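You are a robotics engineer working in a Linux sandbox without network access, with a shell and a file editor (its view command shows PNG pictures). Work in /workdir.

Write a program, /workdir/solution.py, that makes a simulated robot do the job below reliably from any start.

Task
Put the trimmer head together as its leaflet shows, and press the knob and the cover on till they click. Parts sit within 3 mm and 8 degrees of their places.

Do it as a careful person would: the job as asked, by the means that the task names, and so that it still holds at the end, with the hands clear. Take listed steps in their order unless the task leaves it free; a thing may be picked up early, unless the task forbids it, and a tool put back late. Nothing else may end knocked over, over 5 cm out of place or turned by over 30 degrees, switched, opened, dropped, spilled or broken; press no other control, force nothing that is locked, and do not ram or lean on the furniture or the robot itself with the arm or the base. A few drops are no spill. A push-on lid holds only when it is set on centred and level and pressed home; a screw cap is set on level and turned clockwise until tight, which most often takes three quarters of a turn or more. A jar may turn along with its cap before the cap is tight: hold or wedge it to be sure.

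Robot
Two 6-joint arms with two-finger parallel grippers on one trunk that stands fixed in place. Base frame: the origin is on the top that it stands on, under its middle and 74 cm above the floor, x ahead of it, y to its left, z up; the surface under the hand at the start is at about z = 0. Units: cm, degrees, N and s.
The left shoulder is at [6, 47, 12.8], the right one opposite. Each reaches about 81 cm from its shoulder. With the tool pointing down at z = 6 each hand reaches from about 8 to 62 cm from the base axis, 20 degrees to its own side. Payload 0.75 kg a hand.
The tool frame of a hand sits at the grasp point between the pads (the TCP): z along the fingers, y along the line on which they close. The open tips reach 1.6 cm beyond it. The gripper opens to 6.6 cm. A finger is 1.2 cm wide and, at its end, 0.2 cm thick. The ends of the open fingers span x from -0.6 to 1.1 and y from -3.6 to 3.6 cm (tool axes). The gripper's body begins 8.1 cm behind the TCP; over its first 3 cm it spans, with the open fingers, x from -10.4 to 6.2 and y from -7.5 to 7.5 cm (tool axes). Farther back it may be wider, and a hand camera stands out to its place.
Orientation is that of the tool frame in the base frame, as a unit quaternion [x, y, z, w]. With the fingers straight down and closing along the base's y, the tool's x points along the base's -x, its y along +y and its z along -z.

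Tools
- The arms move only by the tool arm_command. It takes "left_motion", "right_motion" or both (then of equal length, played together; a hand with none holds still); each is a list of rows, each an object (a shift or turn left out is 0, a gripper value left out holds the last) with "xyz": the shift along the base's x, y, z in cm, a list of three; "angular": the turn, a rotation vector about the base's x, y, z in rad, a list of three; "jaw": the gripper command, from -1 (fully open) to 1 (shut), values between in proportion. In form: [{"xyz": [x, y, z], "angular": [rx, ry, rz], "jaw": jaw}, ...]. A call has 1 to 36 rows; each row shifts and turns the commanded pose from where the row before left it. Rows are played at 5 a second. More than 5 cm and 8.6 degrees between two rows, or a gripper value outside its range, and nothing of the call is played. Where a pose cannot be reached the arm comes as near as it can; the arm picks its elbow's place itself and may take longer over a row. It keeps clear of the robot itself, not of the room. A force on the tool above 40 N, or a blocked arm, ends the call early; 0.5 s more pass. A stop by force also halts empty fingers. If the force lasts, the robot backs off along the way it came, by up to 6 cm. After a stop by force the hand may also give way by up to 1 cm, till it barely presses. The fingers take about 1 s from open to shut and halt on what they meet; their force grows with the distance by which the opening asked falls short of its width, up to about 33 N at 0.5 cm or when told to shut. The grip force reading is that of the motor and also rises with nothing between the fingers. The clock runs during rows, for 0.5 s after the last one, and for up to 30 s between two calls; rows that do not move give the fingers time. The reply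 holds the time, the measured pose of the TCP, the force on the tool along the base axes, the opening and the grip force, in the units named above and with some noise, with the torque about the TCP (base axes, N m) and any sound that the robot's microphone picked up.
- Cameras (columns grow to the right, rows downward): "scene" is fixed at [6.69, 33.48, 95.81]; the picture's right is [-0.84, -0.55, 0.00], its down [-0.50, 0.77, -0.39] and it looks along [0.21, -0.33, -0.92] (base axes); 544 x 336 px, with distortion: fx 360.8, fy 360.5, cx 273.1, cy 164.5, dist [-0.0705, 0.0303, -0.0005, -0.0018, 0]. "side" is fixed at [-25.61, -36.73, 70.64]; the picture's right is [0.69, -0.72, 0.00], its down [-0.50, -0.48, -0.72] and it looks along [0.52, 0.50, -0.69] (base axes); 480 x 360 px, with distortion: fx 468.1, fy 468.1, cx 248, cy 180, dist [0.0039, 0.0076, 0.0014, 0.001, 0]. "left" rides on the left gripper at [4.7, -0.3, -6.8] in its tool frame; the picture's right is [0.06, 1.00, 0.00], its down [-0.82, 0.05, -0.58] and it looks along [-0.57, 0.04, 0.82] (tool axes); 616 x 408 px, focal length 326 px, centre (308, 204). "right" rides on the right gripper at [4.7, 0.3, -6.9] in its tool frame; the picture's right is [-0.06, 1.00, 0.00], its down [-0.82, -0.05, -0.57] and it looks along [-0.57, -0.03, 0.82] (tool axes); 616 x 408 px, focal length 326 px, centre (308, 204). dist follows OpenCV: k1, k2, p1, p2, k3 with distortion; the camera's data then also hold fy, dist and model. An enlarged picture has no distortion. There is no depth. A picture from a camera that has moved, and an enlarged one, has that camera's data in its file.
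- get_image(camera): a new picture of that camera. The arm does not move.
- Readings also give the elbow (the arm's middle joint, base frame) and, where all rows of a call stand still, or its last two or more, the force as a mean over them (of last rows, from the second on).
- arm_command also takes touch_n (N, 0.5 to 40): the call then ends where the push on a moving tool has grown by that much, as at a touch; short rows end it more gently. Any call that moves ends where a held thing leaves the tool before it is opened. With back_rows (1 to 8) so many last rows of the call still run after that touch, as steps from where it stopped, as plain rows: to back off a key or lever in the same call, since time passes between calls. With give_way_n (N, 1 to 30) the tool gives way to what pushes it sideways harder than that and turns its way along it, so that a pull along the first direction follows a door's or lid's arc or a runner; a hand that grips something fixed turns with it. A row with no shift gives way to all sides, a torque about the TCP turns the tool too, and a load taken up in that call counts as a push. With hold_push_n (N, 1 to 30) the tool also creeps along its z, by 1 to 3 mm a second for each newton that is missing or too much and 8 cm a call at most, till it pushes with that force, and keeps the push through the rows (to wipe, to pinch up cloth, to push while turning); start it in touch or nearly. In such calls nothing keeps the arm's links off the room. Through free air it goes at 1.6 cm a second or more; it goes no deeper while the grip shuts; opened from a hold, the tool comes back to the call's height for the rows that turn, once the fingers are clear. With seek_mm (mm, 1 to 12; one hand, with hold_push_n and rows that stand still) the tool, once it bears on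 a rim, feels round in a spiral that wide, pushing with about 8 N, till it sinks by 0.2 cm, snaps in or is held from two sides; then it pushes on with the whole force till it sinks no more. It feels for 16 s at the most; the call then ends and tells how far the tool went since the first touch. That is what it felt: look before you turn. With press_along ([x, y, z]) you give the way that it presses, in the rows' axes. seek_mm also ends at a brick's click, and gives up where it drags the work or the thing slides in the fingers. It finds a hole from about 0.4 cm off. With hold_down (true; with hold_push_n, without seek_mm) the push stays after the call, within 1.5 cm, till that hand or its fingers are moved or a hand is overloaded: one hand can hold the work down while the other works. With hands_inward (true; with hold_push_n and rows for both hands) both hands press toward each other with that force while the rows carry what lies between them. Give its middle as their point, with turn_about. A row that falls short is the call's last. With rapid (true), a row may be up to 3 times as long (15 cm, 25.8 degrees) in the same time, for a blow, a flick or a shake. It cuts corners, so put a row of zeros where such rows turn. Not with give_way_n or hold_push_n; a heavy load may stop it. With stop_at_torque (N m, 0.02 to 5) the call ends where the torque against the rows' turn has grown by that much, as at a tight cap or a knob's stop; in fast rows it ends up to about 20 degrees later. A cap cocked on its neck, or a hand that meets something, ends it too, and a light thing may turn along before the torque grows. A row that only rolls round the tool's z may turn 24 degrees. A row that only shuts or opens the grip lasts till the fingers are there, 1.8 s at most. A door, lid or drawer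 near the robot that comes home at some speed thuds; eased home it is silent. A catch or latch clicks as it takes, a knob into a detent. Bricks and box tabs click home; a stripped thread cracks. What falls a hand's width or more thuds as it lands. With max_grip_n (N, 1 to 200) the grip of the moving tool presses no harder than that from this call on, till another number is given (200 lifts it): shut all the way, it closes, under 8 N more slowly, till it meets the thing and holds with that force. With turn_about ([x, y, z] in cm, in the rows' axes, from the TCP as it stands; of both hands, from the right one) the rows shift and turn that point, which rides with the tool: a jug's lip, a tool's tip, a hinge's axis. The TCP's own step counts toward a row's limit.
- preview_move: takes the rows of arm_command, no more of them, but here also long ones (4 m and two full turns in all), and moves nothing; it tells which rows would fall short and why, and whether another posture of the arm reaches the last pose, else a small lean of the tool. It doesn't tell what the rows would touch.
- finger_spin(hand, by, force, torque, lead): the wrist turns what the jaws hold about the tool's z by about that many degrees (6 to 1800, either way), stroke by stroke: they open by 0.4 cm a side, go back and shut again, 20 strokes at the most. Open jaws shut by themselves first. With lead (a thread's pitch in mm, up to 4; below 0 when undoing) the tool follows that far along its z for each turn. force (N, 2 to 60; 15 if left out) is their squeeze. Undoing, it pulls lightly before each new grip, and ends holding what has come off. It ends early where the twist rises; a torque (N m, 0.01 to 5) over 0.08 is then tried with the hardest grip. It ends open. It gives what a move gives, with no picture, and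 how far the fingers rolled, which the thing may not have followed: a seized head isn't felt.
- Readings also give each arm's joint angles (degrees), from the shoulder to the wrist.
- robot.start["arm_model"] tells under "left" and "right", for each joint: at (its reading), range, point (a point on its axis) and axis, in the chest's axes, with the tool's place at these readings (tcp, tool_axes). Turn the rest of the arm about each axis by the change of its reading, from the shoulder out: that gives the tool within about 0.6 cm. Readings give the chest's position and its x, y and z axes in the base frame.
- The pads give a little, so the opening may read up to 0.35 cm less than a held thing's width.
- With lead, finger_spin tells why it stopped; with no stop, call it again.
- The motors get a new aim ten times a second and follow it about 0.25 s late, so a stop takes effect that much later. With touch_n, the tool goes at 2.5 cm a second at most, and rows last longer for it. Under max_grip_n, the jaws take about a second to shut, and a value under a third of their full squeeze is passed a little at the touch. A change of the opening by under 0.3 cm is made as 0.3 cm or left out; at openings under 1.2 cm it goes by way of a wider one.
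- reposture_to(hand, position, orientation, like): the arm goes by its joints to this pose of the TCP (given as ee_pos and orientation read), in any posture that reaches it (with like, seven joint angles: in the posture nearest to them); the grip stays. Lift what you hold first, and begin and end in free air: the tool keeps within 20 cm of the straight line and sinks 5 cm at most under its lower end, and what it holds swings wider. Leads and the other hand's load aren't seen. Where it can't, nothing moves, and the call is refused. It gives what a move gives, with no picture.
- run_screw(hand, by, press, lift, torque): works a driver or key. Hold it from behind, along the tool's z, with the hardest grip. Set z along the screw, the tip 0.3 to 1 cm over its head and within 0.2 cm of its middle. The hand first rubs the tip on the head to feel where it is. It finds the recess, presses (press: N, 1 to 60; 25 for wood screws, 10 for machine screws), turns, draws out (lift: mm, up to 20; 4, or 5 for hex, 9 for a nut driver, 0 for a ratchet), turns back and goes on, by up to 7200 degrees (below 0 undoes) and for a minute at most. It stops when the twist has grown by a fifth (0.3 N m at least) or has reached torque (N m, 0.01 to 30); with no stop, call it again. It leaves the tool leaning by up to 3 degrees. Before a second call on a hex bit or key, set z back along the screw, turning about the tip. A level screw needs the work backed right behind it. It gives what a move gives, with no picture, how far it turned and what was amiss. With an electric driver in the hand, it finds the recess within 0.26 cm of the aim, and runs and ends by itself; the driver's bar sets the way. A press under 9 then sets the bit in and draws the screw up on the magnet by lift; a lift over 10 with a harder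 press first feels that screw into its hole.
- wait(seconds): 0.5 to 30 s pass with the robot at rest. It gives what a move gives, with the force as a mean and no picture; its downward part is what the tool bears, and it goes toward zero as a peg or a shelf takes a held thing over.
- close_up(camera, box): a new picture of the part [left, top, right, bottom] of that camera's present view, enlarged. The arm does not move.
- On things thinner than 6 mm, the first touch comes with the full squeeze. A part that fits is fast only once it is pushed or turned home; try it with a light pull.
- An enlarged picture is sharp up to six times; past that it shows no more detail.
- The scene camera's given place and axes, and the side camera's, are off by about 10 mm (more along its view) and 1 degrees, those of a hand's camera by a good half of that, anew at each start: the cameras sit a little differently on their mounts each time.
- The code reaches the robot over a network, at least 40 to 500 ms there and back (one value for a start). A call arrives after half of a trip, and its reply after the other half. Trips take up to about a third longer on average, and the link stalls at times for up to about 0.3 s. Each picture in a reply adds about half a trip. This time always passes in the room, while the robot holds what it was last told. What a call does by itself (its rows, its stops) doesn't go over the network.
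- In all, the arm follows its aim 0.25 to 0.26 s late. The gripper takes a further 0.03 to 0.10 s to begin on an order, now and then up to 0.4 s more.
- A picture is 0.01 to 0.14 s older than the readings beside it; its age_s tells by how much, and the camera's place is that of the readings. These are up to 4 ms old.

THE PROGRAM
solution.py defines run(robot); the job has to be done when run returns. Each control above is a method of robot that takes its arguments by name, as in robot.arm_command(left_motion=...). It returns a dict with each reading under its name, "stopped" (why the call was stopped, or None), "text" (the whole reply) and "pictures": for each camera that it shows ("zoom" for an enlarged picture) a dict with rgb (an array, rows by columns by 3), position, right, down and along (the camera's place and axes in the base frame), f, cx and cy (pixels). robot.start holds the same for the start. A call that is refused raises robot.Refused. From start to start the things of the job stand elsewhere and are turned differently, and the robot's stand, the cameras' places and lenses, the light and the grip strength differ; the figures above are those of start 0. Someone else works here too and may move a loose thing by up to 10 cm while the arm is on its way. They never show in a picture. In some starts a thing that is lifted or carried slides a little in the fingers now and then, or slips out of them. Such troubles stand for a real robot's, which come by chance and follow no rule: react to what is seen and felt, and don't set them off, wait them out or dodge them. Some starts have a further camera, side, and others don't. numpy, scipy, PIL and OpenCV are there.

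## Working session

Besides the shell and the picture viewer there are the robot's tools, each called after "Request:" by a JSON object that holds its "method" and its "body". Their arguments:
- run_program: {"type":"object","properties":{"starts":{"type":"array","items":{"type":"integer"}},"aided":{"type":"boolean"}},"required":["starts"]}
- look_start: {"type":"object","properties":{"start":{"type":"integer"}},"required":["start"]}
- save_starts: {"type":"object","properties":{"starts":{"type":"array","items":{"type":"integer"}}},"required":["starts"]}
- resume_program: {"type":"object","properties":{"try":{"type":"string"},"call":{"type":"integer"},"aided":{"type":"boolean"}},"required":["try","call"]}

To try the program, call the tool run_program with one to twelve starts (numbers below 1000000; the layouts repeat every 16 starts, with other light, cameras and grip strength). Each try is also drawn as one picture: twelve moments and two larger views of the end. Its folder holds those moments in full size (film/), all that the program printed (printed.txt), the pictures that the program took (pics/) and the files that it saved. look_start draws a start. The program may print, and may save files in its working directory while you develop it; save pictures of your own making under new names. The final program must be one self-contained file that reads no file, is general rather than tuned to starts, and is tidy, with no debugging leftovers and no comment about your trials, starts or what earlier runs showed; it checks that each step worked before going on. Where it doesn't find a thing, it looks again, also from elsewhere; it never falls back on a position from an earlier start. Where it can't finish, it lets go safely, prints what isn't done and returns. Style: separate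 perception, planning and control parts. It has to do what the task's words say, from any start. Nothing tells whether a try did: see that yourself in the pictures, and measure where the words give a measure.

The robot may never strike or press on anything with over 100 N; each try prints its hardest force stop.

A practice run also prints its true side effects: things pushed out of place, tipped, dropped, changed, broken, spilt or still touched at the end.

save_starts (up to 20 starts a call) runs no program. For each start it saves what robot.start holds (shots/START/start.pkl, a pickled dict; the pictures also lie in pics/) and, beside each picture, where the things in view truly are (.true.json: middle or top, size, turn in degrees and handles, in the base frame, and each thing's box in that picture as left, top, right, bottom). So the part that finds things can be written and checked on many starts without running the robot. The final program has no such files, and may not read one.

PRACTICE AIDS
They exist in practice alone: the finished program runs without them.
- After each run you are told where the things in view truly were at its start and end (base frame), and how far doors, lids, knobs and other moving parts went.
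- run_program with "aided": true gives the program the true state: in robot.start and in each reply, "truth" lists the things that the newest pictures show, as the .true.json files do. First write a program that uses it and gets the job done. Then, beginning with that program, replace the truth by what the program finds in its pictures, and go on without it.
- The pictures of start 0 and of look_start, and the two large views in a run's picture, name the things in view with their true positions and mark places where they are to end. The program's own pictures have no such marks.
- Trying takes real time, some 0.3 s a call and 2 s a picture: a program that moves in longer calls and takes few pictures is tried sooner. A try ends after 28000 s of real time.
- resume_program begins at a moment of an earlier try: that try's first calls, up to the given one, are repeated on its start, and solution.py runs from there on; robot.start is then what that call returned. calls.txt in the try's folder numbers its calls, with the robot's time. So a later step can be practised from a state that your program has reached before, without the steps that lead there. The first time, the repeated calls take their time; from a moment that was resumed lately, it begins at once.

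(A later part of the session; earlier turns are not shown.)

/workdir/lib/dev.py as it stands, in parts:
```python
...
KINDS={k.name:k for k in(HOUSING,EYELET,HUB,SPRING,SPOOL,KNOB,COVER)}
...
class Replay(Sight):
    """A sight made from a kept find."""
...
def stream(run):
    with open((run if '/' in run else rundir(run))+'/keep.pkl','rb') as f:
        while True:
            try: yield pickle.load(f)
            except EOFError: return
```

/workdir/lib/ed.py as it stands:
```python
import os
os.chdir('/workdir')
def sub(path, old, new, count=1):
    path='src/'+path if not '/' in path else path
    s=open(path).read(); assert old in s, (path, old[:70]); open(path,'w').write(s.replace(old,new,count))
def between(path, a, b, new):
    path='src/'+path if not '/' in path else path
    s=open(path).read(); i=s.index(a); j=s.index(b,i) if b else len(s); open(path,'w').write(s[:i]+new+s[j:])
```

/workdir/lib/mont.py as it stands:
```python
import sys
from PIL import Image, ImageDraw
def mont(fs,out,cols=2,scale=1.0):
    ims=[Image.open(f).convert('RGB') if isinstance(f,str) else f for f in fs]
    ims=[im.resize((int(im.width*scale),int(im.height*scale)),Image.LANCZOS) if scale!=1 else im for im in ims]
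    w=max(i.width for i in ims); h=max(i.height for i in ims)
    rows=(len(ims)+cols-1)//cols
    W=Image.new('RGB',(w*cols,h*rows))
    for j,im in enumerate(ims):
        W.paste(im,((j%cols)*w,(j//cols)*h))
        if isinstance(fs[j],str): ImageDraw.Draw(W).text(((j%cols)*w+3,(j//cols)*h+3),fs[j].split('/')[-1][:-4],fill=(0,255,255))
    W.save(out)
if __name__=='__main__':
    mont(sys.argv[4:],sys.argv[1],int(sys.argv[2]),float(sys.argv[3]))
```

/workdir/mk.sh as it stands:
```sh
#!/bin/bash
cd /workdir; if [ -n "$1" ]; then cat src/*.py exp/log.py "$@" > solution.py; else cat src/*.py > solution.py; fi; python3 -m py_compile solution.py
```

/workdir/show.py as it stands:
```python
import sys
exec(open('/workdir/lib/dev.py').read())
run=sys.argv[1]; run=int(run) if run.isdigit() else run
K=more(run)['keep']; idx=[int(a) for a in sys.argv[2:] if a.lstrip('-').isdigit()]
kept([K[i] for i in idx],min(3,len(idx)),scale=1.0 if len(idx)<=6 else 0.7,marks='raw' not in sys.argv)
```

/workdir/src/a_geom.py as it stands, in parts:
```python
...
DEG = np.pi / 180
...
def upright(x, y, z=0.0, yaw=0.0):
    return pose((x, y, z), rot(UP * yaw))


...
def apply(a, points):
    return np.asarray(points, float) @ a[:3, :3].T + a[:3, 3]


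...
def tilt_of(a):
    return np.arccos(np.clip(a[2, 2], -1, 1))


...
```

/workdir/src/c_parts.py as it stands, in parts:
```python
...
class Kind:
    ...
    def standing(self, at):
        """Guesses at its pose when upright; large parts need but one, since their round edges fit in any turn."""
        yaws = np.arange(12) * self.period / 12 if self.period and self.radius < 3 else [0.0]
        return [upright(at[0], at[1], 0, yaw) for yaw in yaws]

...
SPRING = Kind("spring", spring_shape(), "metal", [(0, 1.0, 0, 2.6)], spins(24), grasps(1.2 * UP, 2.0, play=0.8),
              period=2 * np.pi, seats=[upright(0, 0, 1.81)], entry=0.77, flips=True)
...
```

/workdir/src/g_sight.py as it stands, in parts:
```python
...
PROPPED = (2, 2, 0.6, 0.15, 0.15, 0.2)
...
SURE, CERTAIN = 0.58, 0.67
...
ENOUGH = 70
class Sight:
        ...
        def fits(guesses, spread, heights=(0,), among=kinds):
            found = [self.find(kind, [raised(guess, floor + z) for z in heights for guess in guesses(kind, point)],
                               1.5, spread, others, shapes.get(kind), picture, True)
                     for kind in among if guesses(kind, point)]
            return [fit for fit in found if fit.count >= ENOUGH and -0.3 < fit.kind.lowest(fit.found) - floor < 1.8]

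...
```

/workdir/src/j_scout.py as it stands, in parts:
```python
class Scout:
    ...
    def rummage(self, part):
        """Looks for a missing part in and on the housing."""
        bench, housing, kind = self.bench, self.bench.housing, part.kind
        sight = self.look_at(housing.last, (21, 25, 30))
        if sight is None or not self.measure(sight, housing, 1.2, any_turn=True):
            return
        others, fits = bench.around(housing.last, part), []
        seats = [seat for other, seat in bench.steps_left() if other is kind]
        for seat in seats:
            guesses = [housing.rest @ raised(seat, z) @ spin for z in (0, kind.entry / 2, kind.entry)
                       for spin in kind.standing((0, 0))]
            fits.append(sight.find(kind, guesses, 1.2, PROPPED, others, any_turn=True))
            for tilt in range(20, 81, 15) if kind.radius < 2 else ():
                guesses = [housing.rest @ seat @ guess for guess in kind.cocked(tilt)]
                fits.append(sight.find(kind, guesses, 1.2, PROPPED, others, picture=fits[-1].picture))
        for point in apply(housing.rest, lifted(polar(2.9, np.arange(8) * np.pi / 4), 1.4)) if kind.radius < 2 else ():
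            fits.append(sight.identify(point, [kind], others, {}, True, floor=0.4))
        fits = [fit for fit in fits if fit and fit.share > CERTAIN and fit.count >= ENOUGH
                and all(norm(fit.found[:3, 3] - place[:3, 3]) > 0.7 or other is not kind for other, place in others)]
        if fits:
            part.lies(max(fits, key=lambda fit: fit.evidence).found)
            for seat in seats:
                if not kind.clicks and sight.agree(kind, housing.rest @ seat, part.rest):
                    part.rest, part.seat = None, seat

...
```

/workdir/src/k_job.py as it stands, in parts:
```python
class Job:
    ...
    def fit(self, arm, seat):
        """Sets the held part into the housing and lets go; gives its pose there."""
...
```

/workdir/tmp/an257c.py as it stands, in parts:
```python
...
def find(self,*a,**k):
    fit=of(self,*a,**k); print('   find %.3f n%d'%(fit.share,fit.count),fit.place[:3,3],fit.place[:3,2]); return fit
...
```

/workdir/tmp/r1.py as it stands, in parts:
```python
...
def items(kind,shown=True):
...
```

```bash
cd /workdir && cat exp/cock.py && grep -n "def cocked" -B22 -A14 src/c_parts.py && tail -60 runs/046_start224/notes.txt | cut -c1-220; cat lib/dev.py
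```

```text
_fit0 = Job.fit
COCK = {'left': 1}
def _cock(self, arm, seat):
    load = arm.load; kind = load.part.kind
    rng = np.random.default_rng(int(abs(sum(self.robot.start['left_ee_pos']) * 100 + self.bench.housing.last[0] * 1000)))
    if kind is not COCK_KIND or not COCK['left']: return _fit0(self, arm, seat)
    COCK['left'] = 0
    seat = self.planner.seating(arm, load.part, load.hold, load.width, seat, held=True)[1]
    goal = lambda rise, shift=0: pose(shift * np.ones(3)) @ self.bench.housing.rest @ pose((0, 0, rise)) @ seat @ inv(load.hold)
    self.peer(arm, goal(kind.entry + 2.5))
    way = unit(goal(0)[:3, 0] * (1, 1, 0)) * rng.choice((-1, 1)) * rng.uniform(0.35, 0.75)
    arm.go(goal(kind.entry + 0.7, way), 0.6); arm.settle(goal(kind.entry + 0.7, way), load.hold[:3, 3]); self.watch(arm, 0.5)
    arm.go(goal(kind.entry + 0.05, way), 0.2, free=False)
    print('COCKED', kind.name, way)
    self.let_go(arm)
    return seat
Job.fit = _cock
COCK_KIND = SPRING
179-        self.radius, self.height = self.bulk[:, 1].max(), self.bulk[:, 3].max()
180-        self.middle = UP * self.height / 2
181-        flip = pose(UP * self.height, rot([np.pi, 0, 0]))
182-        self.alike = alike + [flip @ other for other in alike] * flips
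183-        self.hull = np.vstack([lifted(polar(radius, np.arange(16) * np.pi / 8), z)
184-                               for _, radius, foot, top in bulk for z in (foot, top)] + [np.zeros(3)])
185-
186-    def resting(self, at, turn=np.eye(3)):
187-        """Its pose on the bench, turned like this and with its middle over a point."""
188-        return pose(np.r_[at[:2] - (turn @ self.middle)[:2], -self.lowest(pose(turn=turn))], turn)
189-
190-    def lowest(self, place):
191-        return place[2, 3] + (self.shape.faces @ place[2, :3]).min()
192-
193-    def highest(self, place):
194-        return place[2, 3] + (self.shape.faces @ place[2, :3]).max()
195-
196-    def standing(self, at):
197-        """Guesses at its pose when upright; large parts need but one, since their round edges fit in any turn."""
198-        yaws = np.arange(12) * self.period / 12 if self.period and self.radius < 3 else [0.0]
199-        return [upright(at[0], at[1], 0, yaw) for yaw in yaws]
200-
201:    def cocked(self, degrees):
202-        """Guesses at its pose, in its seat's frame, when it is caught on the way in and tilts by so much."""
203-        middle = self.middle + UP * self.entry / 2
204-        return [pose(middle, rot([*polar(degrees * DEG, bearing), 0])) @ pose(-self.middle) @ spin
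205-                for bearing in np.arange(12) * np.pi / 6 for spin in self.standing((0, 0))[::2]]
206-
207-    def toppled(self, at):
208-        """Guesses at its pose when it has fallen over."""
209-        side = rot([0, np.pi / 2, 0])
210-        if self is EYELET:
211-            turns = [(side, 12, np.pi), (rot([np.pi / 2, 0, 0]), 12, np.pi)]
212-        elif self is SPRING:
213-            turns = [(side @ spin[:3, :3], 12, np.pi) for spin in spins(3)]
214-        else:
215-            turns = [(side @ side, 1, 0), (side, 24, 2 * np.pi)] if self.radius < 3 else []
[447]   find#661 r eyelet PROP 0.00 n0 at [ -4.86 -28.84   0.53] yaw 91.7 d [-0.61  1.41  0.13] [ 1.9 -2.5 91.7]
[447]   find#662 r hub PROP 0.11 n216 at [ -2.68 -29.89   0.18] yaw -0.0 d [ 1.57  0.36 -0.22] [ 4.7 -4.8 -0. ]
[447]   find#663 r spring PROP 0.00 n0 at [ -3.08 -28.27   0.28] yaw 55.0 d [ 1.17  1.98 -0.12] [ 3.2 -0.1 55. ]
[447]   find#664 r eyelet REST 0.00 n0 at [ -4.85 -28.86   1.  ] yaw 93.6 d [0.3  1.39 0.51] [90.   2.8  2.8]
[447]   find#665 r hub REST 0.29 n81 at [ -5.03 -31.51   1.3 ] yaw 90.3 d [-0.78 -1.26 -0.88] [ 69.5 -69.1  69.5]
[447]   find#666 r spring REST 0.01 n22 at [ -4.26 -29.66   0.99] yaw -148.4 d [1.29 0.59 0.  ] [89.7 92.2 53.2]
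[449]     r 29r tip [ 27.53 -47.2   26.31] w6.58 [-3.5, 0.4, -2.7]  
[450]     l 8r tip [28.97 42.12 12.59] w6.61 [-0.8, 0.9, 1.5]  
[451] SCAN left cpu 292
[452]   find#667 l eyelet REST 0.13 n56 at [54.18 18.16  0.  ] yaw 108.9 d [ 0.43 -1.59  0.  ] [  0.    0.  108.9]
[452]   find#668 l hub REST 0.14 n247 at [55.7  19.52  0.  ] yaw -0.0 d [ 1.95 -0.23  0.  ] [-0.  0. -0.]
[452]   find#669 l spring REST 0.15 n178 at [55.51 17.67 -0.  ] yaw 155.2 d [ 1.76 -2.08 -0.  ] [ -0.    0.  155.2]
[452]   find#670 l eyelet PROP 0.13 n37 at [52.41 19.33  1.08] yaw 82.9 d [-1.34 -0.42  0.68] [ 2.5 -1.9 82.9]
[452]   find#671 l hub PROP 0.17 n110 at [54.27 18.76  1.2 ] yaw -0.0 d [ 0.52 -0.99  0.8 ] [-0.3 -0.8 -0. ]
[452]   find#672 l spring PROP 0.18 n141 at [54.11 18.41  0.79] yaw -92.5 d [ 0.36 -1.34  0.39] [ -3.8   0.7 -92.5]
[452]   find#673 l eyelet REST 0.11 n72 at [53.7  18.82  1.  ] yaw 51.4 d [ 0.85 -0.93  0.51] [ 86.3 -30.2 -30.2]
[452]   find#674 l hub REST 0.10 n55 at [53.24 19.52  1.3 ] yaw -76.2 d [-0.51 -0.23 -0.88] [-59.  -75.3 -59. ]
[452]   find#675 l spring REST 0.12 n160 at [54.71 16.45  0.99] yaw 59.4 d [ 2.26 -3.3   0.  ] [ 0.  -0.  59.4]
[453]     l 8r tip [27.7  47.04 26.24] w6.61 [-0.4, -2.5, -3.5]  
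[454]     r 8r tip [ 29.79 -41.91  12.79] w6.58 [0.2, -0.4, 1.9]  
[455] SCAN right cpu 293
[456]   find#676 r eyelet REST 0.25 n154 at [ 34.58 -20.75  -0.  ] yaw 90.4 d [ 0.33 -1.   -0.  ] [ 0.  -0.  90.4]
[456]   find#677 r hub REST 0.19 n181 at [ 34.82 -20.31   0.  ] yaw -0.0 d [ 0.57 -0.56  0.  ] [ 0. -0. -0.]
[456]   find#678 r spring REST 0.15 n424 at [ 34.65 -20.06   0.01] yaw -52.2 d [ 0.4  -0.31  0.01] [ -0.   -0.  -52.2]
[456]   find#679 r eyelet PROP 0.45 n115 at [ 34.21 -20.37   1.53] yaw 78.4 d [-0.04 -0.62  1.13] [-13.1  -1.4  78.1]
[456]   find#680 r hub PROP 0.29 n82 at [ 34.76 -18.91   1.13] yaw -0.0 d [0.51 0.84 0.73] [  7.  -12.3  -0. ]
[456]   find#681 r spring PROP 0.18 n285 at [ 34.96 -19.78   1.1 ] yaw 141.9 d [ 0.71 -0.03  0.7 ] [ -9.5  -6.8 141.5]
[456]   find#682 r eyelet REST 0.31 n167 at [ 34.67 -21.16   0.49] yaw 91.1 d [ 1.32 -1.41  0.  ] [-0.  -0.  91.1]
[456]   find#683 r hub REST 0.31 n113 at [ 32.89 -21.14   1.29] yaw 89.9 d [-1.36 -1.39 -0.89] [ 69.2 -69.3  69.2]
[456]   find#684 r spring REST 0.14 n362 at [ 34.63 -21.23   0.99] yaw 75.7 d [ 1.68 -1.48 -0.  ] [-0.   0.  75.7]
[457]   find#685 r eyelet REST 0.24 n147 at [ 34.59 -20.74  -0.  ] yaw 90.4 d [ 1.34  1.51 -0.  ] [ 0.   0.  90.4]
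[457]   find#686 r hub REST 0.19 n318 at [ 32.36 -21.76   0.02] yaw 0.0 d [-0.89  0.49  0.02] [0. 0. 0.]
[457]   find#687 r spring REST 0.17 n434 at [ 34.5  -20.53   0.02] yaw 176.5 d [1.25 1.72 0.02] [  0.    0.  176.5]
[457]   find#688 r eyelet PROP 0.42 n167 at [ 32.43 -22.42   1.3 ] yaw 76.4 d [-0.82 -0.17  0.9 ] [-16.9  -0.4  75.9]
[457]   find#689 r hub PROP 0.23 n319 at [ 32.86 -20.91  -0.6 ] yaw 0.0 d [-0.39  1.34 -1.  ] [ 6. -7.  0.]
[457]   find#690 r spring PROP 0.17 n464 at [ 33.5  -23.03   2.53] yaw 35.0 d [ 0.25 -0.78  2.13] [-2.1 -7.6 34.9]
[457]   find#691 r eyelet REST 0.27 n166 at [ 33.66 -20.77   1.01] yaw 90.5 d [1.31 1.48 0.52] [90.   0.4  0.4]
[457]   find#692 r hub REST 0.30 n230 at [ 33.81 -21.67   1.29] yaw 179.9 d [ 0.56  0.58 -0.89] [127.2  -0.1 127.3]
[457]   find#693 r spring REST 0.17 n431 at [ 33.32 -21.15   0.99] yaw 149.8 d [1.37 1.1  0.  ] [116.8  31.   18. ]
[458]     r 23r tip [ 51.73 -14.08  12.38] w6.58 [-8.6, -6.9, -2.1]  
[459] SCAN right cpu 298
[460]   find#694 r eyelet REST 0.60 n18 at [36.48  0.51  0.  ] yaw 15.9 d [-1.52  1.01  0.  ] [-0.   0.  15.9]
[460]   find#695 r hub REST 0.19 n141 at [35.98  0.45 -0.  ] yaw -0.0 d [-2.02  0.95 -0.  ] [-0.  0. -0.]
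[460]   find#696 r spring REST 0.23 n155 at [36.29  0.61 -0.  ] yaw -33.6 d [-1.71  1.11 -0.  ] [ -0.    0.  -33.6]
[460]   find#697 r eyelet PROP 0.38 n100 at [36.67  0.91  1.54] yaw 43.5 d [-1.33  1.41  1.14] [ 0.2 -1.3 43.5]
[460]   find#698 r hub PROP 0.28 n189 at [36.49 -0.1   1.37] yaw 0.0 d [-1.51  0.4   0.97] [3.3 2.2 0. ]
[460]   find#699 r spring PROP 0.24 n181 at [35.99  0.95  0.13] yaw -0.7 d [-2.01  1.45 -0.27] [ 2.4  0.8 -0.7]
[460]   find#700 r eyelet REST 0.42 n33 at [36.49  1.32  1.  ] yaw -3.5 d [-0.61  1.82  0.51] [ 67.6 -71.8 -71.8]
[460]   find#701 r hub REST 0.32 n78 at [36.86 -0.95  1.29] yaw 123.2 d [-1.14 -0.45 -0.89] [ 92.9 -50.3  92.9]
[460]   find#702 r spring REST 0.25 n100 at [35.2  -0.37  0.99] yaw -89.3 d [-1.5   0.13 -0.  ] [-116.6  -32.1   18.5]
[461]   find#703 r eyelet REST 0.11 n210 at [35.99 -6.19 -0.  ] yaw 136.7 d [-0.51 -0.94 -0.  ] [  0.    0.  136.7]
[461]   find#704 r hub REST 0.12 n292 at [37.6  -4.49  0.  ] yaw 0.0 d [1.1  0.76 0.  ] [ 0. -0.  0.]
[461]   find#705 r spring REST 0.14 n250 at [34.79 -5.43 -0.  ] yaw -64.3 d [-1.71 -0.18 -0.  ] [ -0.    0.  -64.3]
[461]   find#706 r eyelet PROP 0.53 n79 at [35.24 -3.65  1.4 ] yaw 136.8 d [-1.26  1.6   1.  ] [-10.5   0.8 136.5]
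[461]   find#707 r hub PROP 0.26 n192 at [35.56 -3.85  1.89] yaw -0.0 d [-0.94  1.4   1.49] [-1.5  1.7 -0. ]
[461]   find#708 r spring PROP 0.41 n192 at [35.06 -3.06  1.19] yaw 33.4 d [-1.44  2.19  0.79] [-7.3 -6.4 33.3]
[461]   find#709 r eyelet REST 0.23 n99 at [34.78 -4.97  0.49] yaw 45.5 d [-0.82  0.28  0.  ] [-0.   0.  45.5]
[461]   find#710 r hub REST 0.36 n72 at [35.74 -4.41  1.3 ] yaw -144.2 d [-0.76  0.84 -0.88] [-106.8  -34.5 -106.8]
[461]   find#711 r spring REST 0.17 n102 at [35.22 -5.93  0.99] yaw -88.3 d [ 0.02 -0.68  0.  ] [ 35.4 140.4  81.1]
[462]     r 23r tip [ 27.66 -46.95  26.44] w6.58 [4.8, 2.1, 3.8]  
import sys,glob,pickle,json,os
sys.path.insert(0,'/workdir/lib')
from PIL import Image, ImageDraw
from mont import mont
for f in sorted(glob.glob('/workdir/src/*.py')):
    exec(compile(open(f).read(),f,'exec'))
np.set_printoptions(precision=3,suppress=True,linewidth=170)
def overlay(pic,items,label='',crop=None,scale=1):
    im=Image.fromarray(pic.rgb)
    if scale!=1: im=im.resize((im.width*scale,im.height*scale),Image.BICUBIC)
    d=ImageDraw.Draw(im)
    for shape,place,screens in items:
        o=Outline(pic,shape,place,screens,spacing=5/scale)
        if not len(o): continue
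        o.search(5); m,t=o.misses(place,1.2)
        for (u,v),w in zip((o.pixels+.5)*scale-.5,t):
            d.point([(round(u),round(v)),(round(u)+1,round(v))],fill=(0,255,0) if w>0.4 else (255,0,255))
    if crop is not None: im=im.crop([c*scale for c in crop]); d=ImageDraw.Draw(im)
    d.text((3,14),label,fill=(0,255,255))
    return im
def lastrun(): return sorted(glob.glob('/workdir/runs/*'))[-1]
def rundir(n): return glob.glob(f'/workdir/runs/{n:03d}_*')[0] if isinstance(n,int) else '/workdir/runs/'+n
def views(n):
    """groups of pictures taken from one spot in an experiment log"""
    L=pickle.load(open(rundir(n)+'/log.pkl','rb')); out=[]; st=None; cur=None; truth=None
    for e in L:
        if 'left_ee_pos' in e['r']: st=e['r']; cur=None
        if e['name'] in('get_image','close_up'):
            cam=e['kw']['camera']; p=Picture(list(e['pics'].values())[0])
            if cur is None or cur['cam']!=cam:
                cur=dict(cam=cam,pics=[],st=st,tag=e.get('tag',''),start=L[0]['r'],truth=e['r'].get('truth')); out.append(cur)
            cur['pics'].append(p)
    return out
def bundle(make,params,items,free,rounds=(3,2,1.2,1.0,1.0),verbose=True):
    """items: dicts with pics, place, screens. Fits shape parameters and the poses."""
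    params=dict(params); free=list(free); p0=np.array([params[k] for k in free])
    for sigma in rounds:
        cache={}
        def get(kw):
            key=str(kw)
            if key not in cache: cache[key]=(make(**params,**kw),[make(**{**params,k:params[k]+1e-3},**kw) for k in free])
            return cache[key]
        outs=[]
        for it in items:
            os_=[]
            for p in it['pics']:
                shape,shapes=get(getattr(p,'kw',{}))
                eye=inv(it['place'])[:3,3]; s0=shape.segments(eye); ds=[(s.segments(eye)-s0)/1e-3 for s in shapes]
                o=Outline(p,shape,it['place'],it.get('screens'),spacing=3)
                if not len(o): continue
                o.search(3*sigma+2); o.base=o.points.copy()
                o.D=np.stack([d[o.index,0]*(1-o.share)+d[o.index,1]*o.share for d in ds],-1); os_.append(o)
            outs.append(os_)
        x=np.zeros(len(free)); n=len(free)
        for _ in range(12):
            N=n+6*len(items); H=np.eye(N)*1e-1; g=np.zeros(N); H[:n,:n]+=np.eye(n)*30; g[:n]+=30*(p0-np.array([params[k] for k in free])-x)
            for i,(it,os_) in enumerate(zip(items,outs)):
                idx=np.r_[np.arange(n),n+6*i+np.arange(6)]
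                if 'spread' in it:
                    S=np.diag(1/np.array(it['spread'])**2); H[np.ix_(idx[n:],idx[n:])]+=S; g[idx[n:]]+=S@untwist(inv(it['place'])@it['prior'])
                for o in os_:
                    o.points=o.base+o.D@x
                    m,t=o.misses(it['place'],sigma); J=o.jacobian(it['place'])
                    J=np.column_stack([np.einsum('ij,ijk->ik',J[:,:3],o.D),J])
                    H[np.ix_(idx,idx)]+=(J.T*t)@J; g[idx]+=(J.T*t)@m
            d=np.linalg.solve(H,g)*1.3; x+=d[:n]
            for i,it in enumerate(items): it['place']=it['place']@twist(d[n+6*i:n+6*i+6])
        for k,v in zip(free,x): params[k]+=v
    sd=np.sqrt(np.diag(np.linalg.inv(H)))[:n]
    for it,os_ in zip(items,outs):
        it['share']=np.concatenate([o.misses(it['place'],1.2)[1] for o in os_]).mean() if os_ else 0
    if verbose:
        print('  '.join(f'{k}={params[k]:.3f}({s*1000:.0f})' for k,s in zip(free,sd))); print('shares',np.round([it['share'] for it in items],2))
    return params
def plot(series,xl=None,yl=None,size=(380,280),title='',lines=False):
    im=Image.new('RGB',size,'white'); d=ImageDraw.Draw(im); X=np.concatenate([np.ravel(s[0]) for s in series]); Y=np.concatenate([np.ravel(s[1]) for s in series])
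    xl=xl or (X.min(),X.max()+1e-9); yl=yl or (Y.min(),Y.max()+1e-9)
    f=lambda x,y:(30+(x-xl[0])/(xl[1]-xl[0])*(size[0]-40),size[1]-20-(y-yl[0])/(yl[1]-yl[0])*(size[1]-35))
    def ticks(l):
        s=10**np.floor(np.log10((l[1]-l[0])/4)); s*=[k for k in(1,2,5,10) if (l[1]-l[0])/(s*k)<=9][0]; return np.arange(np.ceil(l[0]/s)*s,l[1],s)
    for t in ticks(xl): d.line([f(t,yl[0]),f(t,yl[1])],fill=(120,)*3 if abs(t)<1e-9 else (220,)*3); d.text((f(t,yl[0])[0]-8,size[1]-16),'%.3g'%round(t,6),fill='black')
    for t in ticks(yl): d.line([f(xl[0],t),f(xl[1],t)],fill=(120,)*3 if abs(t)<1e-9 else (220,)*3); d.text((1,f(0,t)[1]-5),'%.3g'%round(t,6),fill='black')
    for s,c in zip(series,['red','green','blue','orange','purple','black','cyan']*9):
        P=[f(x,y) for x,y in zip(np.ravel(s[0]),np.ravel(s[1]))]
        if lines: d.line(P,fill=c)
        for u,v in P: d.ellipse([u-1,v-1,u+1,v+1],fill=c)
    d.text((40,1),title,fill='black'); return im
def sheet(ims,cols,path='/workdir/tmp/m.png'):
    w=max(i.width for i in ims); h=max(i.height for i in ims); out=Image.new('RGB',(w*cols,h*-(-len(ims)//cols)))
    for k,i in enumerate(ims): out.paste(i,(k%cols*w,k//cols*h))
    out.save(path)
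KINDS={k.name:k for k in(HOUSING,EYELET,HUB,SPRING,SPOOL,KNOB,COVER)}
def aspic(rgb,f,c): return Picture(dict(rgb=rgb,f=f,cx=c[0],cy=c[1],position=np.zeros(3),right=[1,0,0],down=[0,1,0],along=[0,0,1]))
def more(run=None): return pickle.load(open((lastrun() if run is None else rundir(run))+'/more.pkl','rb'))
def kept(K,cols=3,path='/workdir/tmp/m.png',scale=1.0,marks=True):
    ims=[overlay(Picture(k['pic']),[(KINDS[k['kind']].shape,k['place'],k['screens'])] if marks else [],f"{k['tag']} {k['kind']} {k['share']:.2f}") for k in K]
    sheet([i.resize((int(i.width*scale),int(i.height*scale)),Image.LANCZOS) for i in ims],cols,path)
def shape_from(k):
    if k.get('shape') is None: return KINDS[k['kind']].shape
    s=Shape(); vars(s).update(k['shape']); return s
def kept(K,cols=3,path='/workdir/tmp/m.png',scale=1.0,marks=True):
    ims=[overlay(Picture(k['pic']),[(shape_from(k),k['place'],k['screens'])] if marks else [],f"{k['tag']} {k['kind']} {k['share']:.2f}") for k in K]
    sheet([i.resize((int(i.width*scale),int(i.height*scale)),Image.LANCZOS) for i in ims],cols,path)

def more(run=None):
    d=lastrun() if run is None else rundir(run)
    out=pickle.load(open(d+'/more.pkl','rb')) if os.path.exists(d+'/more.pkl') else {}
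    if os.path.exists(d+'/keep.pkl'):
        out['keep']=[]; f=open(d+'/keep.pkl','rb')
        while True:
            try: out['keep'].append(pickle.load(f))
            except EOFError: break
    return out

class Replay(Sight):
    """A sight made from a kept find."""
    def __init__(s,k): s.k=k; s.picture=Picture(k['pic'])
    eye=property(lambda s:s.k['eye']); tool=property(lambda s:s.k['tool'])
    def heed(s,p): pass
    def screens(s,others=()): return s.k['screens'].astype(float)
    def close_up(s,*a): return s.picture
def stream(run):
    with open((run if '/' in run else rundir(run))+'/keep.pkl','rb') as f:
        while True:
            try: yield pickle.load(f)
            except EOFError: return
```

```bash
cd /workdir && grep -n "COCKED\|spring PROP\|RUMM\|Taking" runs/046_start224/notes.txt | cut -c1-170 | awk '{print}' | grep -v " 0\.[0-3][0-9] n" | head -40; python3 - <<'E'
import sys; sys.path.insert(0,'lib')
from dev import *
for i,k in enumerate(stream('046_start224')):
    if k['kind']=='spring' and k['share']>0.5: print(i,k['tag'],round(k['share'],2),list(k.keys()) if i<0 else '')
E
```

```text
322:[300] RUMMAGE spring cpu 97
325:[304]   find#129 l spring PROP 0.50 n670 at [31.76 -0.42  2.92] yaw -136.9 d [-0.53  0.91  1.11] [  1.    4.1 -58.8]
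326:[304]   find#130 l spring PROP 0.54 n611 at [31.77 -0.79  1.97] yaw -139.3 d [-0.96  0.46 -0.31] [ 12.4  39.2 -58.9]
327:[304]   find#131 l spring PROP 0.56 n552 at [31.73 -0.79  2.08] yaw 168.0 d [-1.29  0.39 -0.35] [  23.3   71.2 -109.4]
328:[304]   find#132 l spring PROP 0.60 n565 at [31.83 -0.76  3.19] yaw -67.9 d [-1.44  0.37  0.53] [25.6 69.8 29.5]
329:[304]   find#133 l spring PROP 0.64 n501 at [31.77 -0.54  3.24] yaw -159.6 d [-1.67  0.55  0.3 ] [ 53.1 126.1 -50.6]
330:[304]   find#134 l spring PROP 0.57 n559 at [31.6  -0.48  3.55] yaw -19.2 d [-1.94  0.59  0.28] [17.6 64.2 94.6]
332:[305]   find#136 l spring PROP 0.49 n278 at [33.23 -2.88 -0.39] yaw -35.7 d [ 0.34  1.29 -1.19] [ -1.4  -1.4 -35.7]
335:[306]   find#139 l spring PROP 0.49 n220 at [33.15 -2.54 -0.43] yaw -20.7 d [-1.57  0.37 -1.23] [  3.8   2.3 -20.7]
344:[309]   find#148 l spring PROP 0.43 n534 at [31.64 -0.43  2.77] yaw 142.6 d [-0.05 -1.94  1.97] [-16.4  21.9 140.6]
347:[310]   find#151 l spring PROP 0.40 n391 at [32.03 -0.78  0.72] yaw -125.6 d [ 2.17 -1.02 -0.08] [   4.1   -4.1 -125.5]
372:[317]   find#173 r spring PROP 0.66 n261 at [33.56 -1.55  0.13] yaw -33.9 d [-0.19  2.2  -0.27] [ 12.6  -8.4 -33.7]
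482:[349]   find#263 r spring PROP 0.89 n39 at [ -6.33 -22.45   0.01] yaw 118.4 d [ 1.67 -1.2  -0.39] [ 11.6  -4.8 118.1]
496:[355]   find#272 l spring PROP 0.41 n152 at [30.36  1.67  1.81] yaw 124.6 d [ 2.11 -1.08  1.41] [-14.9  19.2 123.1]
569:[368] RUMMAGE spring cpu 192
572:[372]   find#340 l spring PROP 0.51 n601 at [31.92 -0.97  1.97] yaw 157.4 d [-0.37  0.38  0.16] [  -4.8    4.3 -124.5]
573:[372]   find#341 l spring PROP 0.52 n602 at [31.78 -0.83  1.92] yaw -138.6 d [-0.95  0.44 -0.35] [ 10.   39.8 -58.6]
574:[372]   find#342 l spring PROP 0.55 n526 at [31.67 -0.9   1.94] yaw 160.6 d [-1.35  0.3  -0.49] [  19.3   71.5 -118.2]
575:[372]   find#343 l spring PROP 0.58 n481 at [31.91 -1.17  2.34] yaw -74.0 d [-1.36 -0.03 -0.32] [29.7 76.3 25.2]
576:[372]   find#344 l spring PROP 0.58 n501 at [31.69 -0.68  3.1 ] yaw -167.0 d [-1.75  0.43  0.15] [ 52.7 127.4 -60.3]
577:[372]   find#345 l spring PROP 0.55 n555 at [31.6  -0.48  3.55] yaw -20.9 d [-1.95  0.61  0.28] [18.  65.8 93.4]
579:[373]   find#347 l spring PROP 0.50 n267 at [33.34 -2.83 -0.57] yaw -153.2 d [ 0.45  1.36 -1.37] [   3.9    0.7 -153.2]
582:[374]   find#350 l spring PROP 0.48 n285 at [32.98 -2.52  0.17] yaw -65.9 d [-1.75  0.42 -0.63] [ -0.1   6.2 -65.8]
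591:[377]   find#359 l spring PROP 0.45 n543 at [31.68 -0.48  2.73] yaw 86.4 d [-0.01 -1.96  1.93] [-21.7   8.6  85.3]
594:[378]   find#362 l spring PROP 0.42 n355 at [32.05 -0.78  0.7 ] yaw -154.7 d [ 2.18 -1.   -0.1 ] [   4.8   -3.3 -154.6]
847:[430]   find#591 l spring PROP 0.60 n123 at [32.93 -3.46  0.9 ] yaw -4.0 d [-1.82 -0.46  0.5 ] [-5.4  5.8 -4. ]
979:[461]   find#708 r spring PROP 0.41 n192 at [35.06 -3.06  1.19] yaw 33.4 d [-1.44  2.19  0.79] [-7.3 -6.4 33.3]
19 19 0.76 
112 112 0.67 
113 113 0.7 
114 114 0.7 
115 115 0.69 
116 116 0.75 
117 117 0.75 
118 118 0.75 
120 120 0.77 
121 121 0.77 
122 122 0.77 
129 129 0.5 
130 130 0.54 
131 131 0.56 
132 132 0.6 
133 133 0.64 
134 134 0.57 
137 137 0.5 
140 140 0.51 
170 170 0.58 
173 173 0.66 
176 176 0.56 
260 260 0.83 
263 263 0.89 
266 266 0.77 
340 340 0.51 
341 341 0.52 
342 342 0.55 
343 343 0.58 
344 344 0.58 
345 345 0.55 
348 348 0.51 
351 351 0.5 
588 588 0.53 
591 591 0.6 
```

```bash
cd /workdir && python3 show.py 046_start224 129 131 132 133 134 344
```

```text
(no output)
```

View /workdir/tmp/m.png

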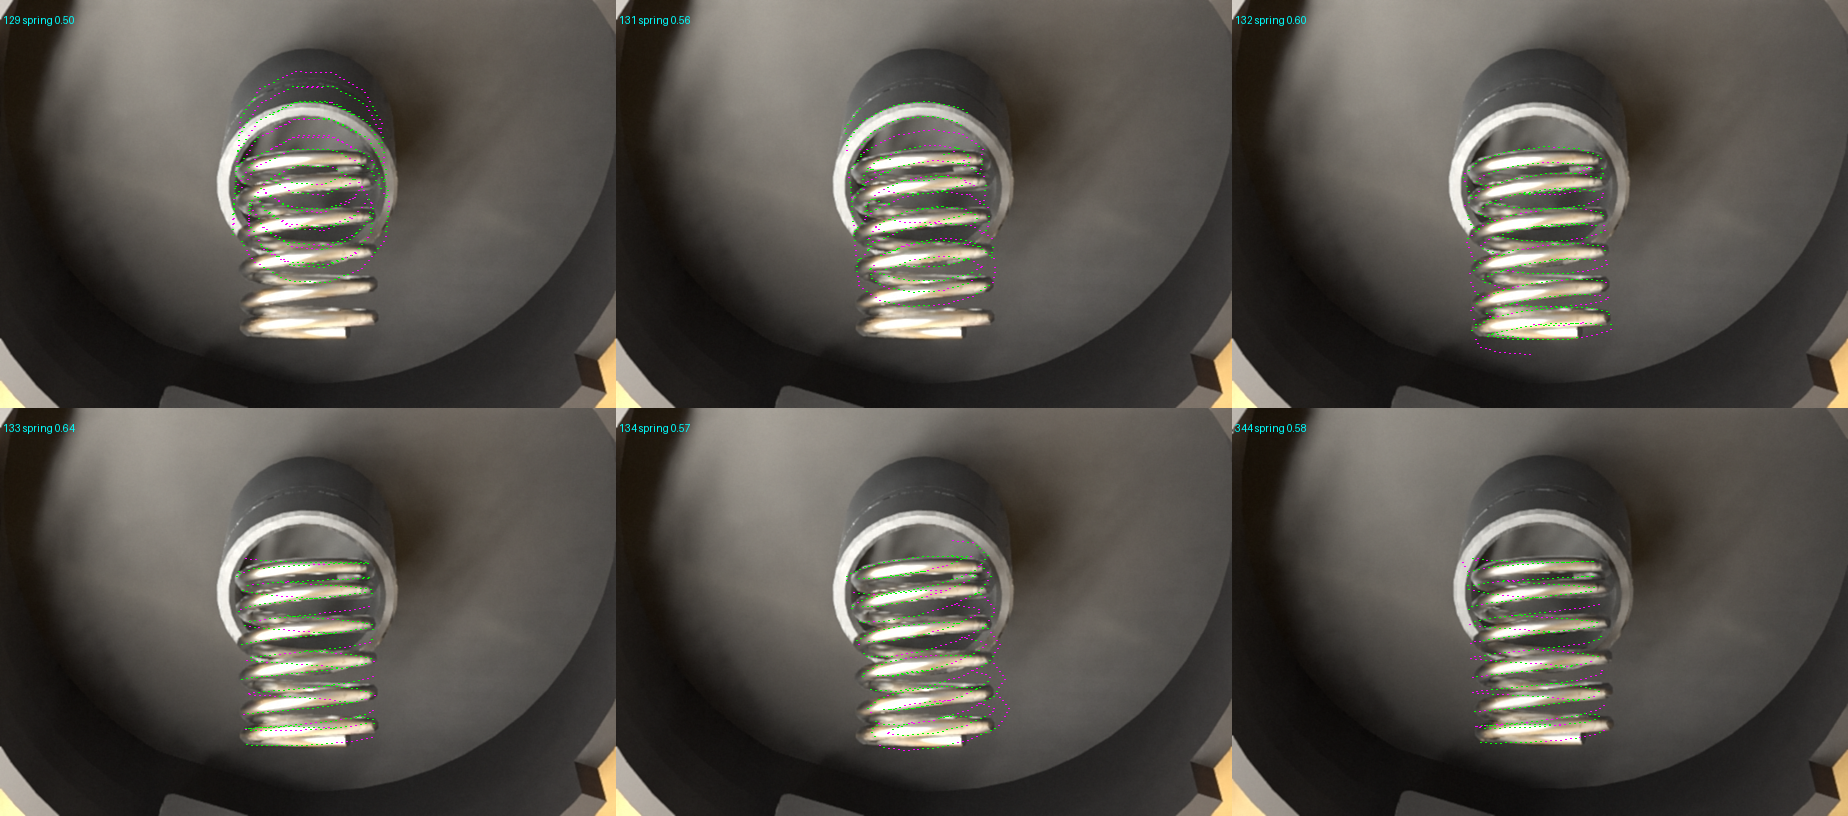

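```bash
cd /workdir && python3 - <<'E'
import sys; sys.path.insert(0,'lib')
from dev import *
K={i:k for i,k in enumerate(stream('046_start224')) if i in (129,130,131,132,133,134,137,140,173,340,341,342,343,344,345,348,351)}
for i,k in K.items():
    s=Replay(k); found=k['eye']@k['place']; out=[]
    for r in range(3):
        g=[found@alike@upright(0,0,0,t*DEG) for t in range(0,360,30) for alike in SPRING.alike[:1]]
        f=s.find(SPRING,g,0.5,PROPPED,picture=s.picture); found=f.found; out.append((round(f.share,2),f.count,np.round(apply(found,SPRING.middle),1).tolist(),round(tilt_of(found)/DEG)))
    print(i,round(k['share'],2),out)
print(len(SPRING.alike))
E
```

```text
129 0.5 [(0.48, 621, [32.1, -0.8, 4.2], 3), (0.49, 617, [32.0, -1.0, 3.3], 6), (0.52, 574, [32.1, -1.1, 3.0], 10)]
130 0.54 [(0.55, 594, [32.1, -1.1, 3.1], 20), (0.55, 595, [32.1, -1.1, 3.3], 19), (0.55, 596, [32.1, -1.1, 3.2], 19)]
131 0.56 [(0.54, 654, [32.2, -1.2, 3.7], 31), (0.53, 654, [32.2, -1.2, 3.6], 31), (0.53, 654, [32.2, -1.2, 3.6], 31)]
132 0.6 [(0.61, 538, [32.4, -1.6, 3.9], 50), (0.61, 546, [32.4, -1.6, 3.9], 49), (0.6, 494, [32.6, -1.8, 3.4], 54)]
133 0.64 [(0.76, 489, [32.4, -1.6, 3.7], 57), (0.75, 494, [32.4, -1.7, 3.7], 57), (0.75, 487, [32.4, -1.7, 3.7], 57)]
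134 0.57 [(0.55, 536, [32.4, -1.4, 3.9], 76), (0.55, 537, [32.4, -1.4, 3.9], 76), (0.54, 527, [32.4, -1.4, 4.0], 75)]
137 0.5 [(0.5, 354, [32.7, -2.0, 1.8], 85), (0.5, 264, [33.1, -2.9, 1.1], 85), (0.56, 118, [33.0, -2.4, 0.9], 95)]
140 0.51 [(0.51, 266, [32.9, -2.2, 1.3], 93), (0.55, 265, [32.8, -2.2, 1.6], 98), (0.58, 181, [33.4, -3.0, 0.8], 102)]
173 0.66 [(0.66, 306, [33.3, -1.7, 1.4], 17), (0.65, 418, [33.1, -2.1, 2.6], 17), (0.66, 399, [33.1, -2.1, 2.4], 14)]
340 0.51 [(0.5, 595, [32.1, -1.0, 3.2], 5), (0.52, 599, [32.1, -1.0, 3.1], 8), (0.51, 564, [32.1, -1.1, 2.9], 11)]
341 0.52 [(0.53, 615, [32.1, -1.1, 3.3], 19), (0.52, 607, [32.1, -1.1, 3.2], 18), (0.53, 618, [32.1, -1.1, 3.3], 19)]
342 0.55 [(0.53, 608, [32.1, -1.2, 3.2], 34), (0.51, 606, [32.1, -1.1, 3.3], 34), (0.53, 653, [32.2, -1.2, 3.6], 29)]
343 0.58 [(0.74, 483, [32.5, -1.6, 3.7], 57), (0.73, 483, [32.4, -1.7, 3.6], 57), (0.73, 484, [32.5, -1.7, 3.6], 57)]
344 0.58 [(0.74, 491, [32.5, -1.7, 3.7], 57), (0.74, 484, [32.5, -1.6, 3.7], 57), (0.73, 491, [32.5, -1.7, 3.7], 57)]
345 0.55 [(0.54, 521, [32.5, -1.4, 3.9], 75), (0.54, 523, [32.4, -1.4, 3.9], 75), (0.55, 515, [32.5, -1.4, 3.9], 74)]
348 0.51 [(0.51, 93, [33.0, -2.6, 0.6], 94), (0.54, 31, [32.6, -2.1, 0.9], 80), (0.58, 73, [32.7, -2.4, 0.5], 93)]
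351 0.5 [(0.5, 321, [32.7, -2.0, 1.9], 88), (0.5, 351, [32.9, -2.3, 1.7], 96), (0.55, 234, [33.3, -2.9, 1.1], 101)]
48
```

```bash
cd /workdir && cp -r src tmp/src_bak10 && python3 - <<'E'
import sys; sys.path.insert(0,'lib')
from ed import *
sub('src/j_scout.py','''                fits.append(sight.find(kind, guesses, 1.2, PROPPED, others, picture=fits[-1].picture))
''','''                rough = sight.find(kind, guesses, 1.2, PROPPED, others, picture=fits[-1].picture)
                guesses = [rough.found @ spin for spin in kind.standing((0, 0))]
                fits.append(sight.find(kind, guesses, 0.5, PROPPED, others, picture=rough.picture))
''')
sub('src/j_scout.py','''fit.share > CERTAIN and fit.count >= ENOUGH
''','''fit.share > CERTAIN and fit.count >= ENOUGH * max(1, kind.radius / 2)
''')
E
grep -n "ENOUGH \* max" src/j_scout.py | awk '{print length($0)}'; python3 - <<'E'
import sys; sys.path.insert(0,'/workdir/lib')
from dev import *
for k in KINDS.values(): print(k.name, round(k.radius,2), k.period)
E
./mk.sh exp/dbg.py exp/cock.py; awk 'length>120' src/*.py | wc -l
```

```text
120
housing 5.2 3.141592653589793
eyelet 1.0 3.141592653589793
hub 1.3 None
spring 1.0 6.283185307179586
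spool 4.15 None
knob 2.6 None
cover 5.2 3.141592653589793
0
```

Request:
{"method": "run_program", "body": {"starts": [224,226,228,230,233,235], "aided": true}}

```text
start 224: the program ran to its end; ended at 946 s after 500 calls; force stops 0; side effects: none; picture: runs/047_start224/film.png
truly, at the start (base frame, cm): trimmer head housing middle [32.8, -1.7, 1.9], turned -78.0 degrees; line eyelet middle [39.1, 20.3, 0.9], turned 9.0 degrees; line eyelet middle [16.6, 15.1, 0.9], turned -136.0 degrees; drive hub middle [23.3, 3.3, 1.1], turned 161.0 degrees; bump spring middle [29.5, 9.1, 1.3], turned 8.0 degrees; wound spool middle [21.3, 29.7, 2.2], turned -94.0 degrees; bump knob middle [43.9, -10.6, 1.4], turned -23.0 degrees; spool cover middle [15.0, -13.4, 1.3], turned -38.0 degrees; trimmer head leaflet middle [61.4, -5.8, 13.3], turned -98.0 degrees
truly, at the end (base frame, cm): trimmer head housing middle [38.1, 2.5, 1.9], turned -76.0 degrees; line eyelet middle [36.9, 7.2, 2.9], turned 103.0 degrees; line eyelet middle [39.2, -2.2, 2.9], turned 104.0 degrees; drive hub middle [38.0, 2.5, 1.5], turned 163.0 degrees; bump spring middle [38.0, 2.5, 3.1], turned 25.0 degrees; wound spool middle [38.0, 2.4, 3.1], turned -96.0 degrees; bump knob middle [38.0, 2.4, 5.0], turned -9.0 degrees; spool cover middle [38.1, 2.5, 4.3], turned -75.0 degrees
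COCKED spring [-0.54  0.52  0.  ]
Taking a step up again: the spring is not in its seat
The trimmer head is together.
calls 501 clock 786.7 cpu 174 MB 248 zeros [-0.4 -0.2 -0.5  0.5  2.5  1.6] [ 0.6  0.1  0.1 -0.2 -0.8 -1.7]

start 226: the program ran to its end; ended at 883 s after 478 calls; force stops 0; side effects: none; picture: runs/047_start226/film.png
truly, at the start (base frame, cm): trimmer head housing middle [27.5, 14.1, 1.9], turned 107.0 degrees; line eyelet middle [37.1, 15.0, 0.9], turned 150.0 degrees; line eyelet middle [17.0, 12.4, 0.9], turned 18.0 degrees; drive hub middle [9.1, 10.2, 1.1], turned 144.0 degrees; bump spring middle [39.3, 19.0, 1.3], turned 98.0 degrees; wound spool middle [24.4, 32.1, 2.2], turned -166.0 degrees; bump knob middle [11.5, -4.1, 1.4], turned 6.0 degrees; spool cover middle [36.9, -4.5, 1.3], turned 116.0 degrees; trimmer head leaflet middle [59.4, 15.7, 13.3], turned -96.0 degrees
truly, at the end (base frame, cm): trimmer head housing middle [27.4, 14.6, 1.9], turned 107.0 degrees; line eyelet middle [28.9, 10.0, 2.9], turned 107.0 degrees; wound spool middle [27.4, 14.6, 3.1], turned -179.0 degrees; bump knob middle [27.4, 14.6, 5.0], turned 84.0 degrees; spool cover middle [27.4, 14.6, 4.3], turned 107.0 degrees
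COCKED spring [-0.25  0.4  -0.  ]
Taking a step up again: the spring is not in its seat
The trimmer head is together.
calls 479 clock 882.4 cpu 169 MB 374 zeros [ 0.2  0.   0.3 -1.  -0.6 -0.8] [-0.2  0.2 -0.1  0.8 -1.2  1.6]

start 228: the program ran to its end; ended at 776 s after 426 calls; force stops 0; side effects: none; picture: runs/047_start228/film.png
truly, at the start (base frame, cm): trimmer head housing middle [28.9, -2.7, 1.9], turned 167.0 degrees; line eyelet middle [38.9, 3.0, 0.9], turned 13.0 degrees; line eyelet middle [16.6, 0.7, 0.9], turned 161.0 degrees; drive hub middle [38.4, -2.6, 1.1], turned 50.0 degrees; bump spring middle [31.7, 19.2, 1.3], turned 47.0 degrees; wound spool middle [21.9, 33.1, 2.2], turned -98.0 degrees; bump knob middle [18.4, -18.6, 1.4], turned -133.0 degrees; spool cover middle [53.3, -20.0, 1.3], turned 67.0 degrees; trimmer head leaflet middle [65.7, 12.3, 13.3], turned -79.0 degrees
truly, at the end (base frame, cm): trimmer head housing middle [28.9, -2.4, 1.9], turned 165.0 degrees; line eyelet middle [24.2, -1.2, 2.9], turned -15.0 degrees; line eyelet middle [33.6, -3.7, 2.9], turned 165.0 degrees; drive hub middle [28.9, -2.4, 1.5], turned 45.0 degrees; bump spring middle [28.9, -2.5, 3.1], turned 55.0 degrees; wound spool middle [28.9, -2.4, 3.1], turned -114.0 degrees; bump knob middle [28.9, -2.4, 5.0], turned -148.0 degrees; spool cover middle [28.9, -2.4, 4.3], turned 165.0 degrees
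COCKED spring [-0.2   0.71  0.  ]
Taking a step up again: the spring is not in its seat
The trimmer head is together.
calls 427 clock 648.9 cpu 160 MB 240 zeros [ 0.  -0.   0.1 -0.2 -0.6 -2.2] [-1.3 -0.4  0.5  4.4 -1.2 -2. ]

start 230: the program ran to its end; ended at 1075 s after 505 calls; force stops 0; side effects: none; picture: runs/047_start230/film.png
truly, at the start (base frame, cm): trimmer head housing middle [32.0, 12.8, 1.9], turned 171.0 degrees; line eyelet middle [23.3, -0.7, 0.9], turned 109.0 degrees; line eyelet middle [15.4, 10.4, 0.9], turned -45.0 degrees; drive hub middle [10.6, -1.7, 1.1], turned 42.0 degrees; bump spring middle [10.0, 6.4, 1.3], turned 0.0 degrees; wound spool middle [23.3, 27.8, 2.2], turned 116.0 degrees; bump knob middle [30.0, 1.2, 1.4], turned -69.0 degrees; spool cover middle [27.0, -24.5, 1.6], turned -111.0 degrees; trimmer head leaflet middle [54.8, -5.5, 13.3], turned -94.0 degrees
truly, at the end (base frame, cm): trimmer head housing middle [32.0, 13.0, 1.9], turned 161.0 degrees; line eyelet middle [27.4, 14.6, 2.9], turned 161.0 degrees; line eyelet middle [36.6, 11.4, 2.9], turned -19.0 degrees; bump spring middle [30.8, 15.5, 1.4], turned 30.0 degrees; wound spool middle [32.1, 12.4, 4.0], turned 111.0 degrees; bump knob middle [30.0, 1.2, 1.4], turned -69.0 degrees; spool cover middle [27.0, -24.5, 1.6], turned -111.0 degrees
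COCKED spring [-0.39  0.35  0.  ]
Taking a step up again: the spool is not in its seat
Giving up: the spool is nowhere to be seen
Not fitted: spool, knob, cover
calls 506 clock 1074.4 cpu 142 MB 354 zeros [ 0.9 -0.4 -0.3 -0.8 -1.1 -3.3] [-1.1 -0.2 -0.4  1.9  2.  -0.9]

start 233: the program ran to its end; ended at 1203 s after 666 calls; force stops 0; side effects: none; picture: runs/047_start233/film.png
truly, at the start (base frame, cm): trimmer head housing middle [17.0, -6.2, 1.9], turned 37.0 degrees; line eyelet middle [24.6, 22.7, 0.9], turned 103.0 degrees; line eyelet middle [12.5, -17.2, 0.9], turned 162.0 degrees; drive hub middle [22.9, 4.6, 1.1], turned -99.0 degrees; bump spring middle [27.6, -21.3, 1.3], turned -51.0 degrees; wound spool middle [8.4, 17.8, 2.2], turned 153.0 degrees; bump knob middle [20.1, -18.1, 1.4], turned -174.0 degrees; spool cover middle [3.2, -29.9, 1.3], turned -131.0 degrees; trimmer head leaflet middle [48.8, 1.1, 13.3], turned -89.0 degrees
truly, at the end (base frame, cm): trimmer head housing middle [17.1, -6.2, 1.9], turned 38.0 degrees; line eyelet middle [13.3, -9.1, 2.9], turned -142.0 degrees; line eyelet middle [20.9, -3.2, 2.9], turned 38.0 degrees; wound spool middle [17.1, -6.2, 3.1], turned 163.0 degrees; bump knob middle [17.1, -6.2, 5.0], turned -165.0 degrees; spool cover middle [17.1, -6.2, 4.3], turned -141.0 degrees
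COCKED spring [-0.1 -0.5  0. ]
Taking a step up again: the spring is not in its seat
Taking a step up again: the spring is not in its seat
The trimmer head is together.
calls 667 clock 1021.0 cpu 273 MB 370 zeros [-0.3  0.1 -0.  -0.1  2.6 -0.1] [ 1.  -0.  -0.2 -2.2  1.2  1.2]

start 235: the program ran to its end; ended at 874 s after 537 calls; force stops 0; side effects: none; picture: runs/047_start235/film.png
truly, at the start (base frame, cm): trimmer head housing middle [25.8, 6.9, 1.9], turned -32.0 degrees; line eyelet middle [11.1, 29.5, 0.9], turned -71.0 degrees; line eyelet middle [36.3, 27.4, 0.9], turned -91.0 degrees; drive hub middle [22.3, 31.0, 1.1], turned 158.0 degrees; bump spring middle [45.6, 0.4, 1.3], turned -55.0 degrees; wound spool middle [41.9, 43.9, 2.2], turned 6.0 degrees; bump knob middle [21.4, -10.1, 1.4], turned 153.0 degrees; spool cover middle [43.7, -18.0, 1.3], turned 83.0 degrees; trimmer head leaflet middle [67.4, 7.6, 13.3], turned -84.0 degrees
truly, at the end (base frame, cm): trimmer head housing middle [26.0, 7.0, 1.9], turned -36.0 degrees; line eyelet middle [30.0, 4.2, 2.9], turned -36.0 degrees; line eyelet middle [22.0, 9.9, 2.9], turned 144.0 degrees; drive hub middle [26.0, 7.0, 1.5], turned 144.0 degrees; bump spring middle [26.0, 7.1, 3.1], turned 19.0 degrees; wound spool middle [26.0, 7.0, 3.1], turned -45.0 degrees; bump knob middle [26.0, 7.0, 5.0], turned 161.0 degrees; spool cover middle [26.0, 7.0, 4.3], turned 145.0 degrees
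COCKED spring [0.28 0.68 0.  ]
Taking a step up again: the spring is not in its seat
The trimmer head is together.
calls 538 clock 798.6 cpu 200 MB 252 zeros [ 1.6 -0.  -0.2 -2.4 -2.2 -5.2] [ 0.1  0.2 -0.1 -2.5  1.4 -2.1]
```

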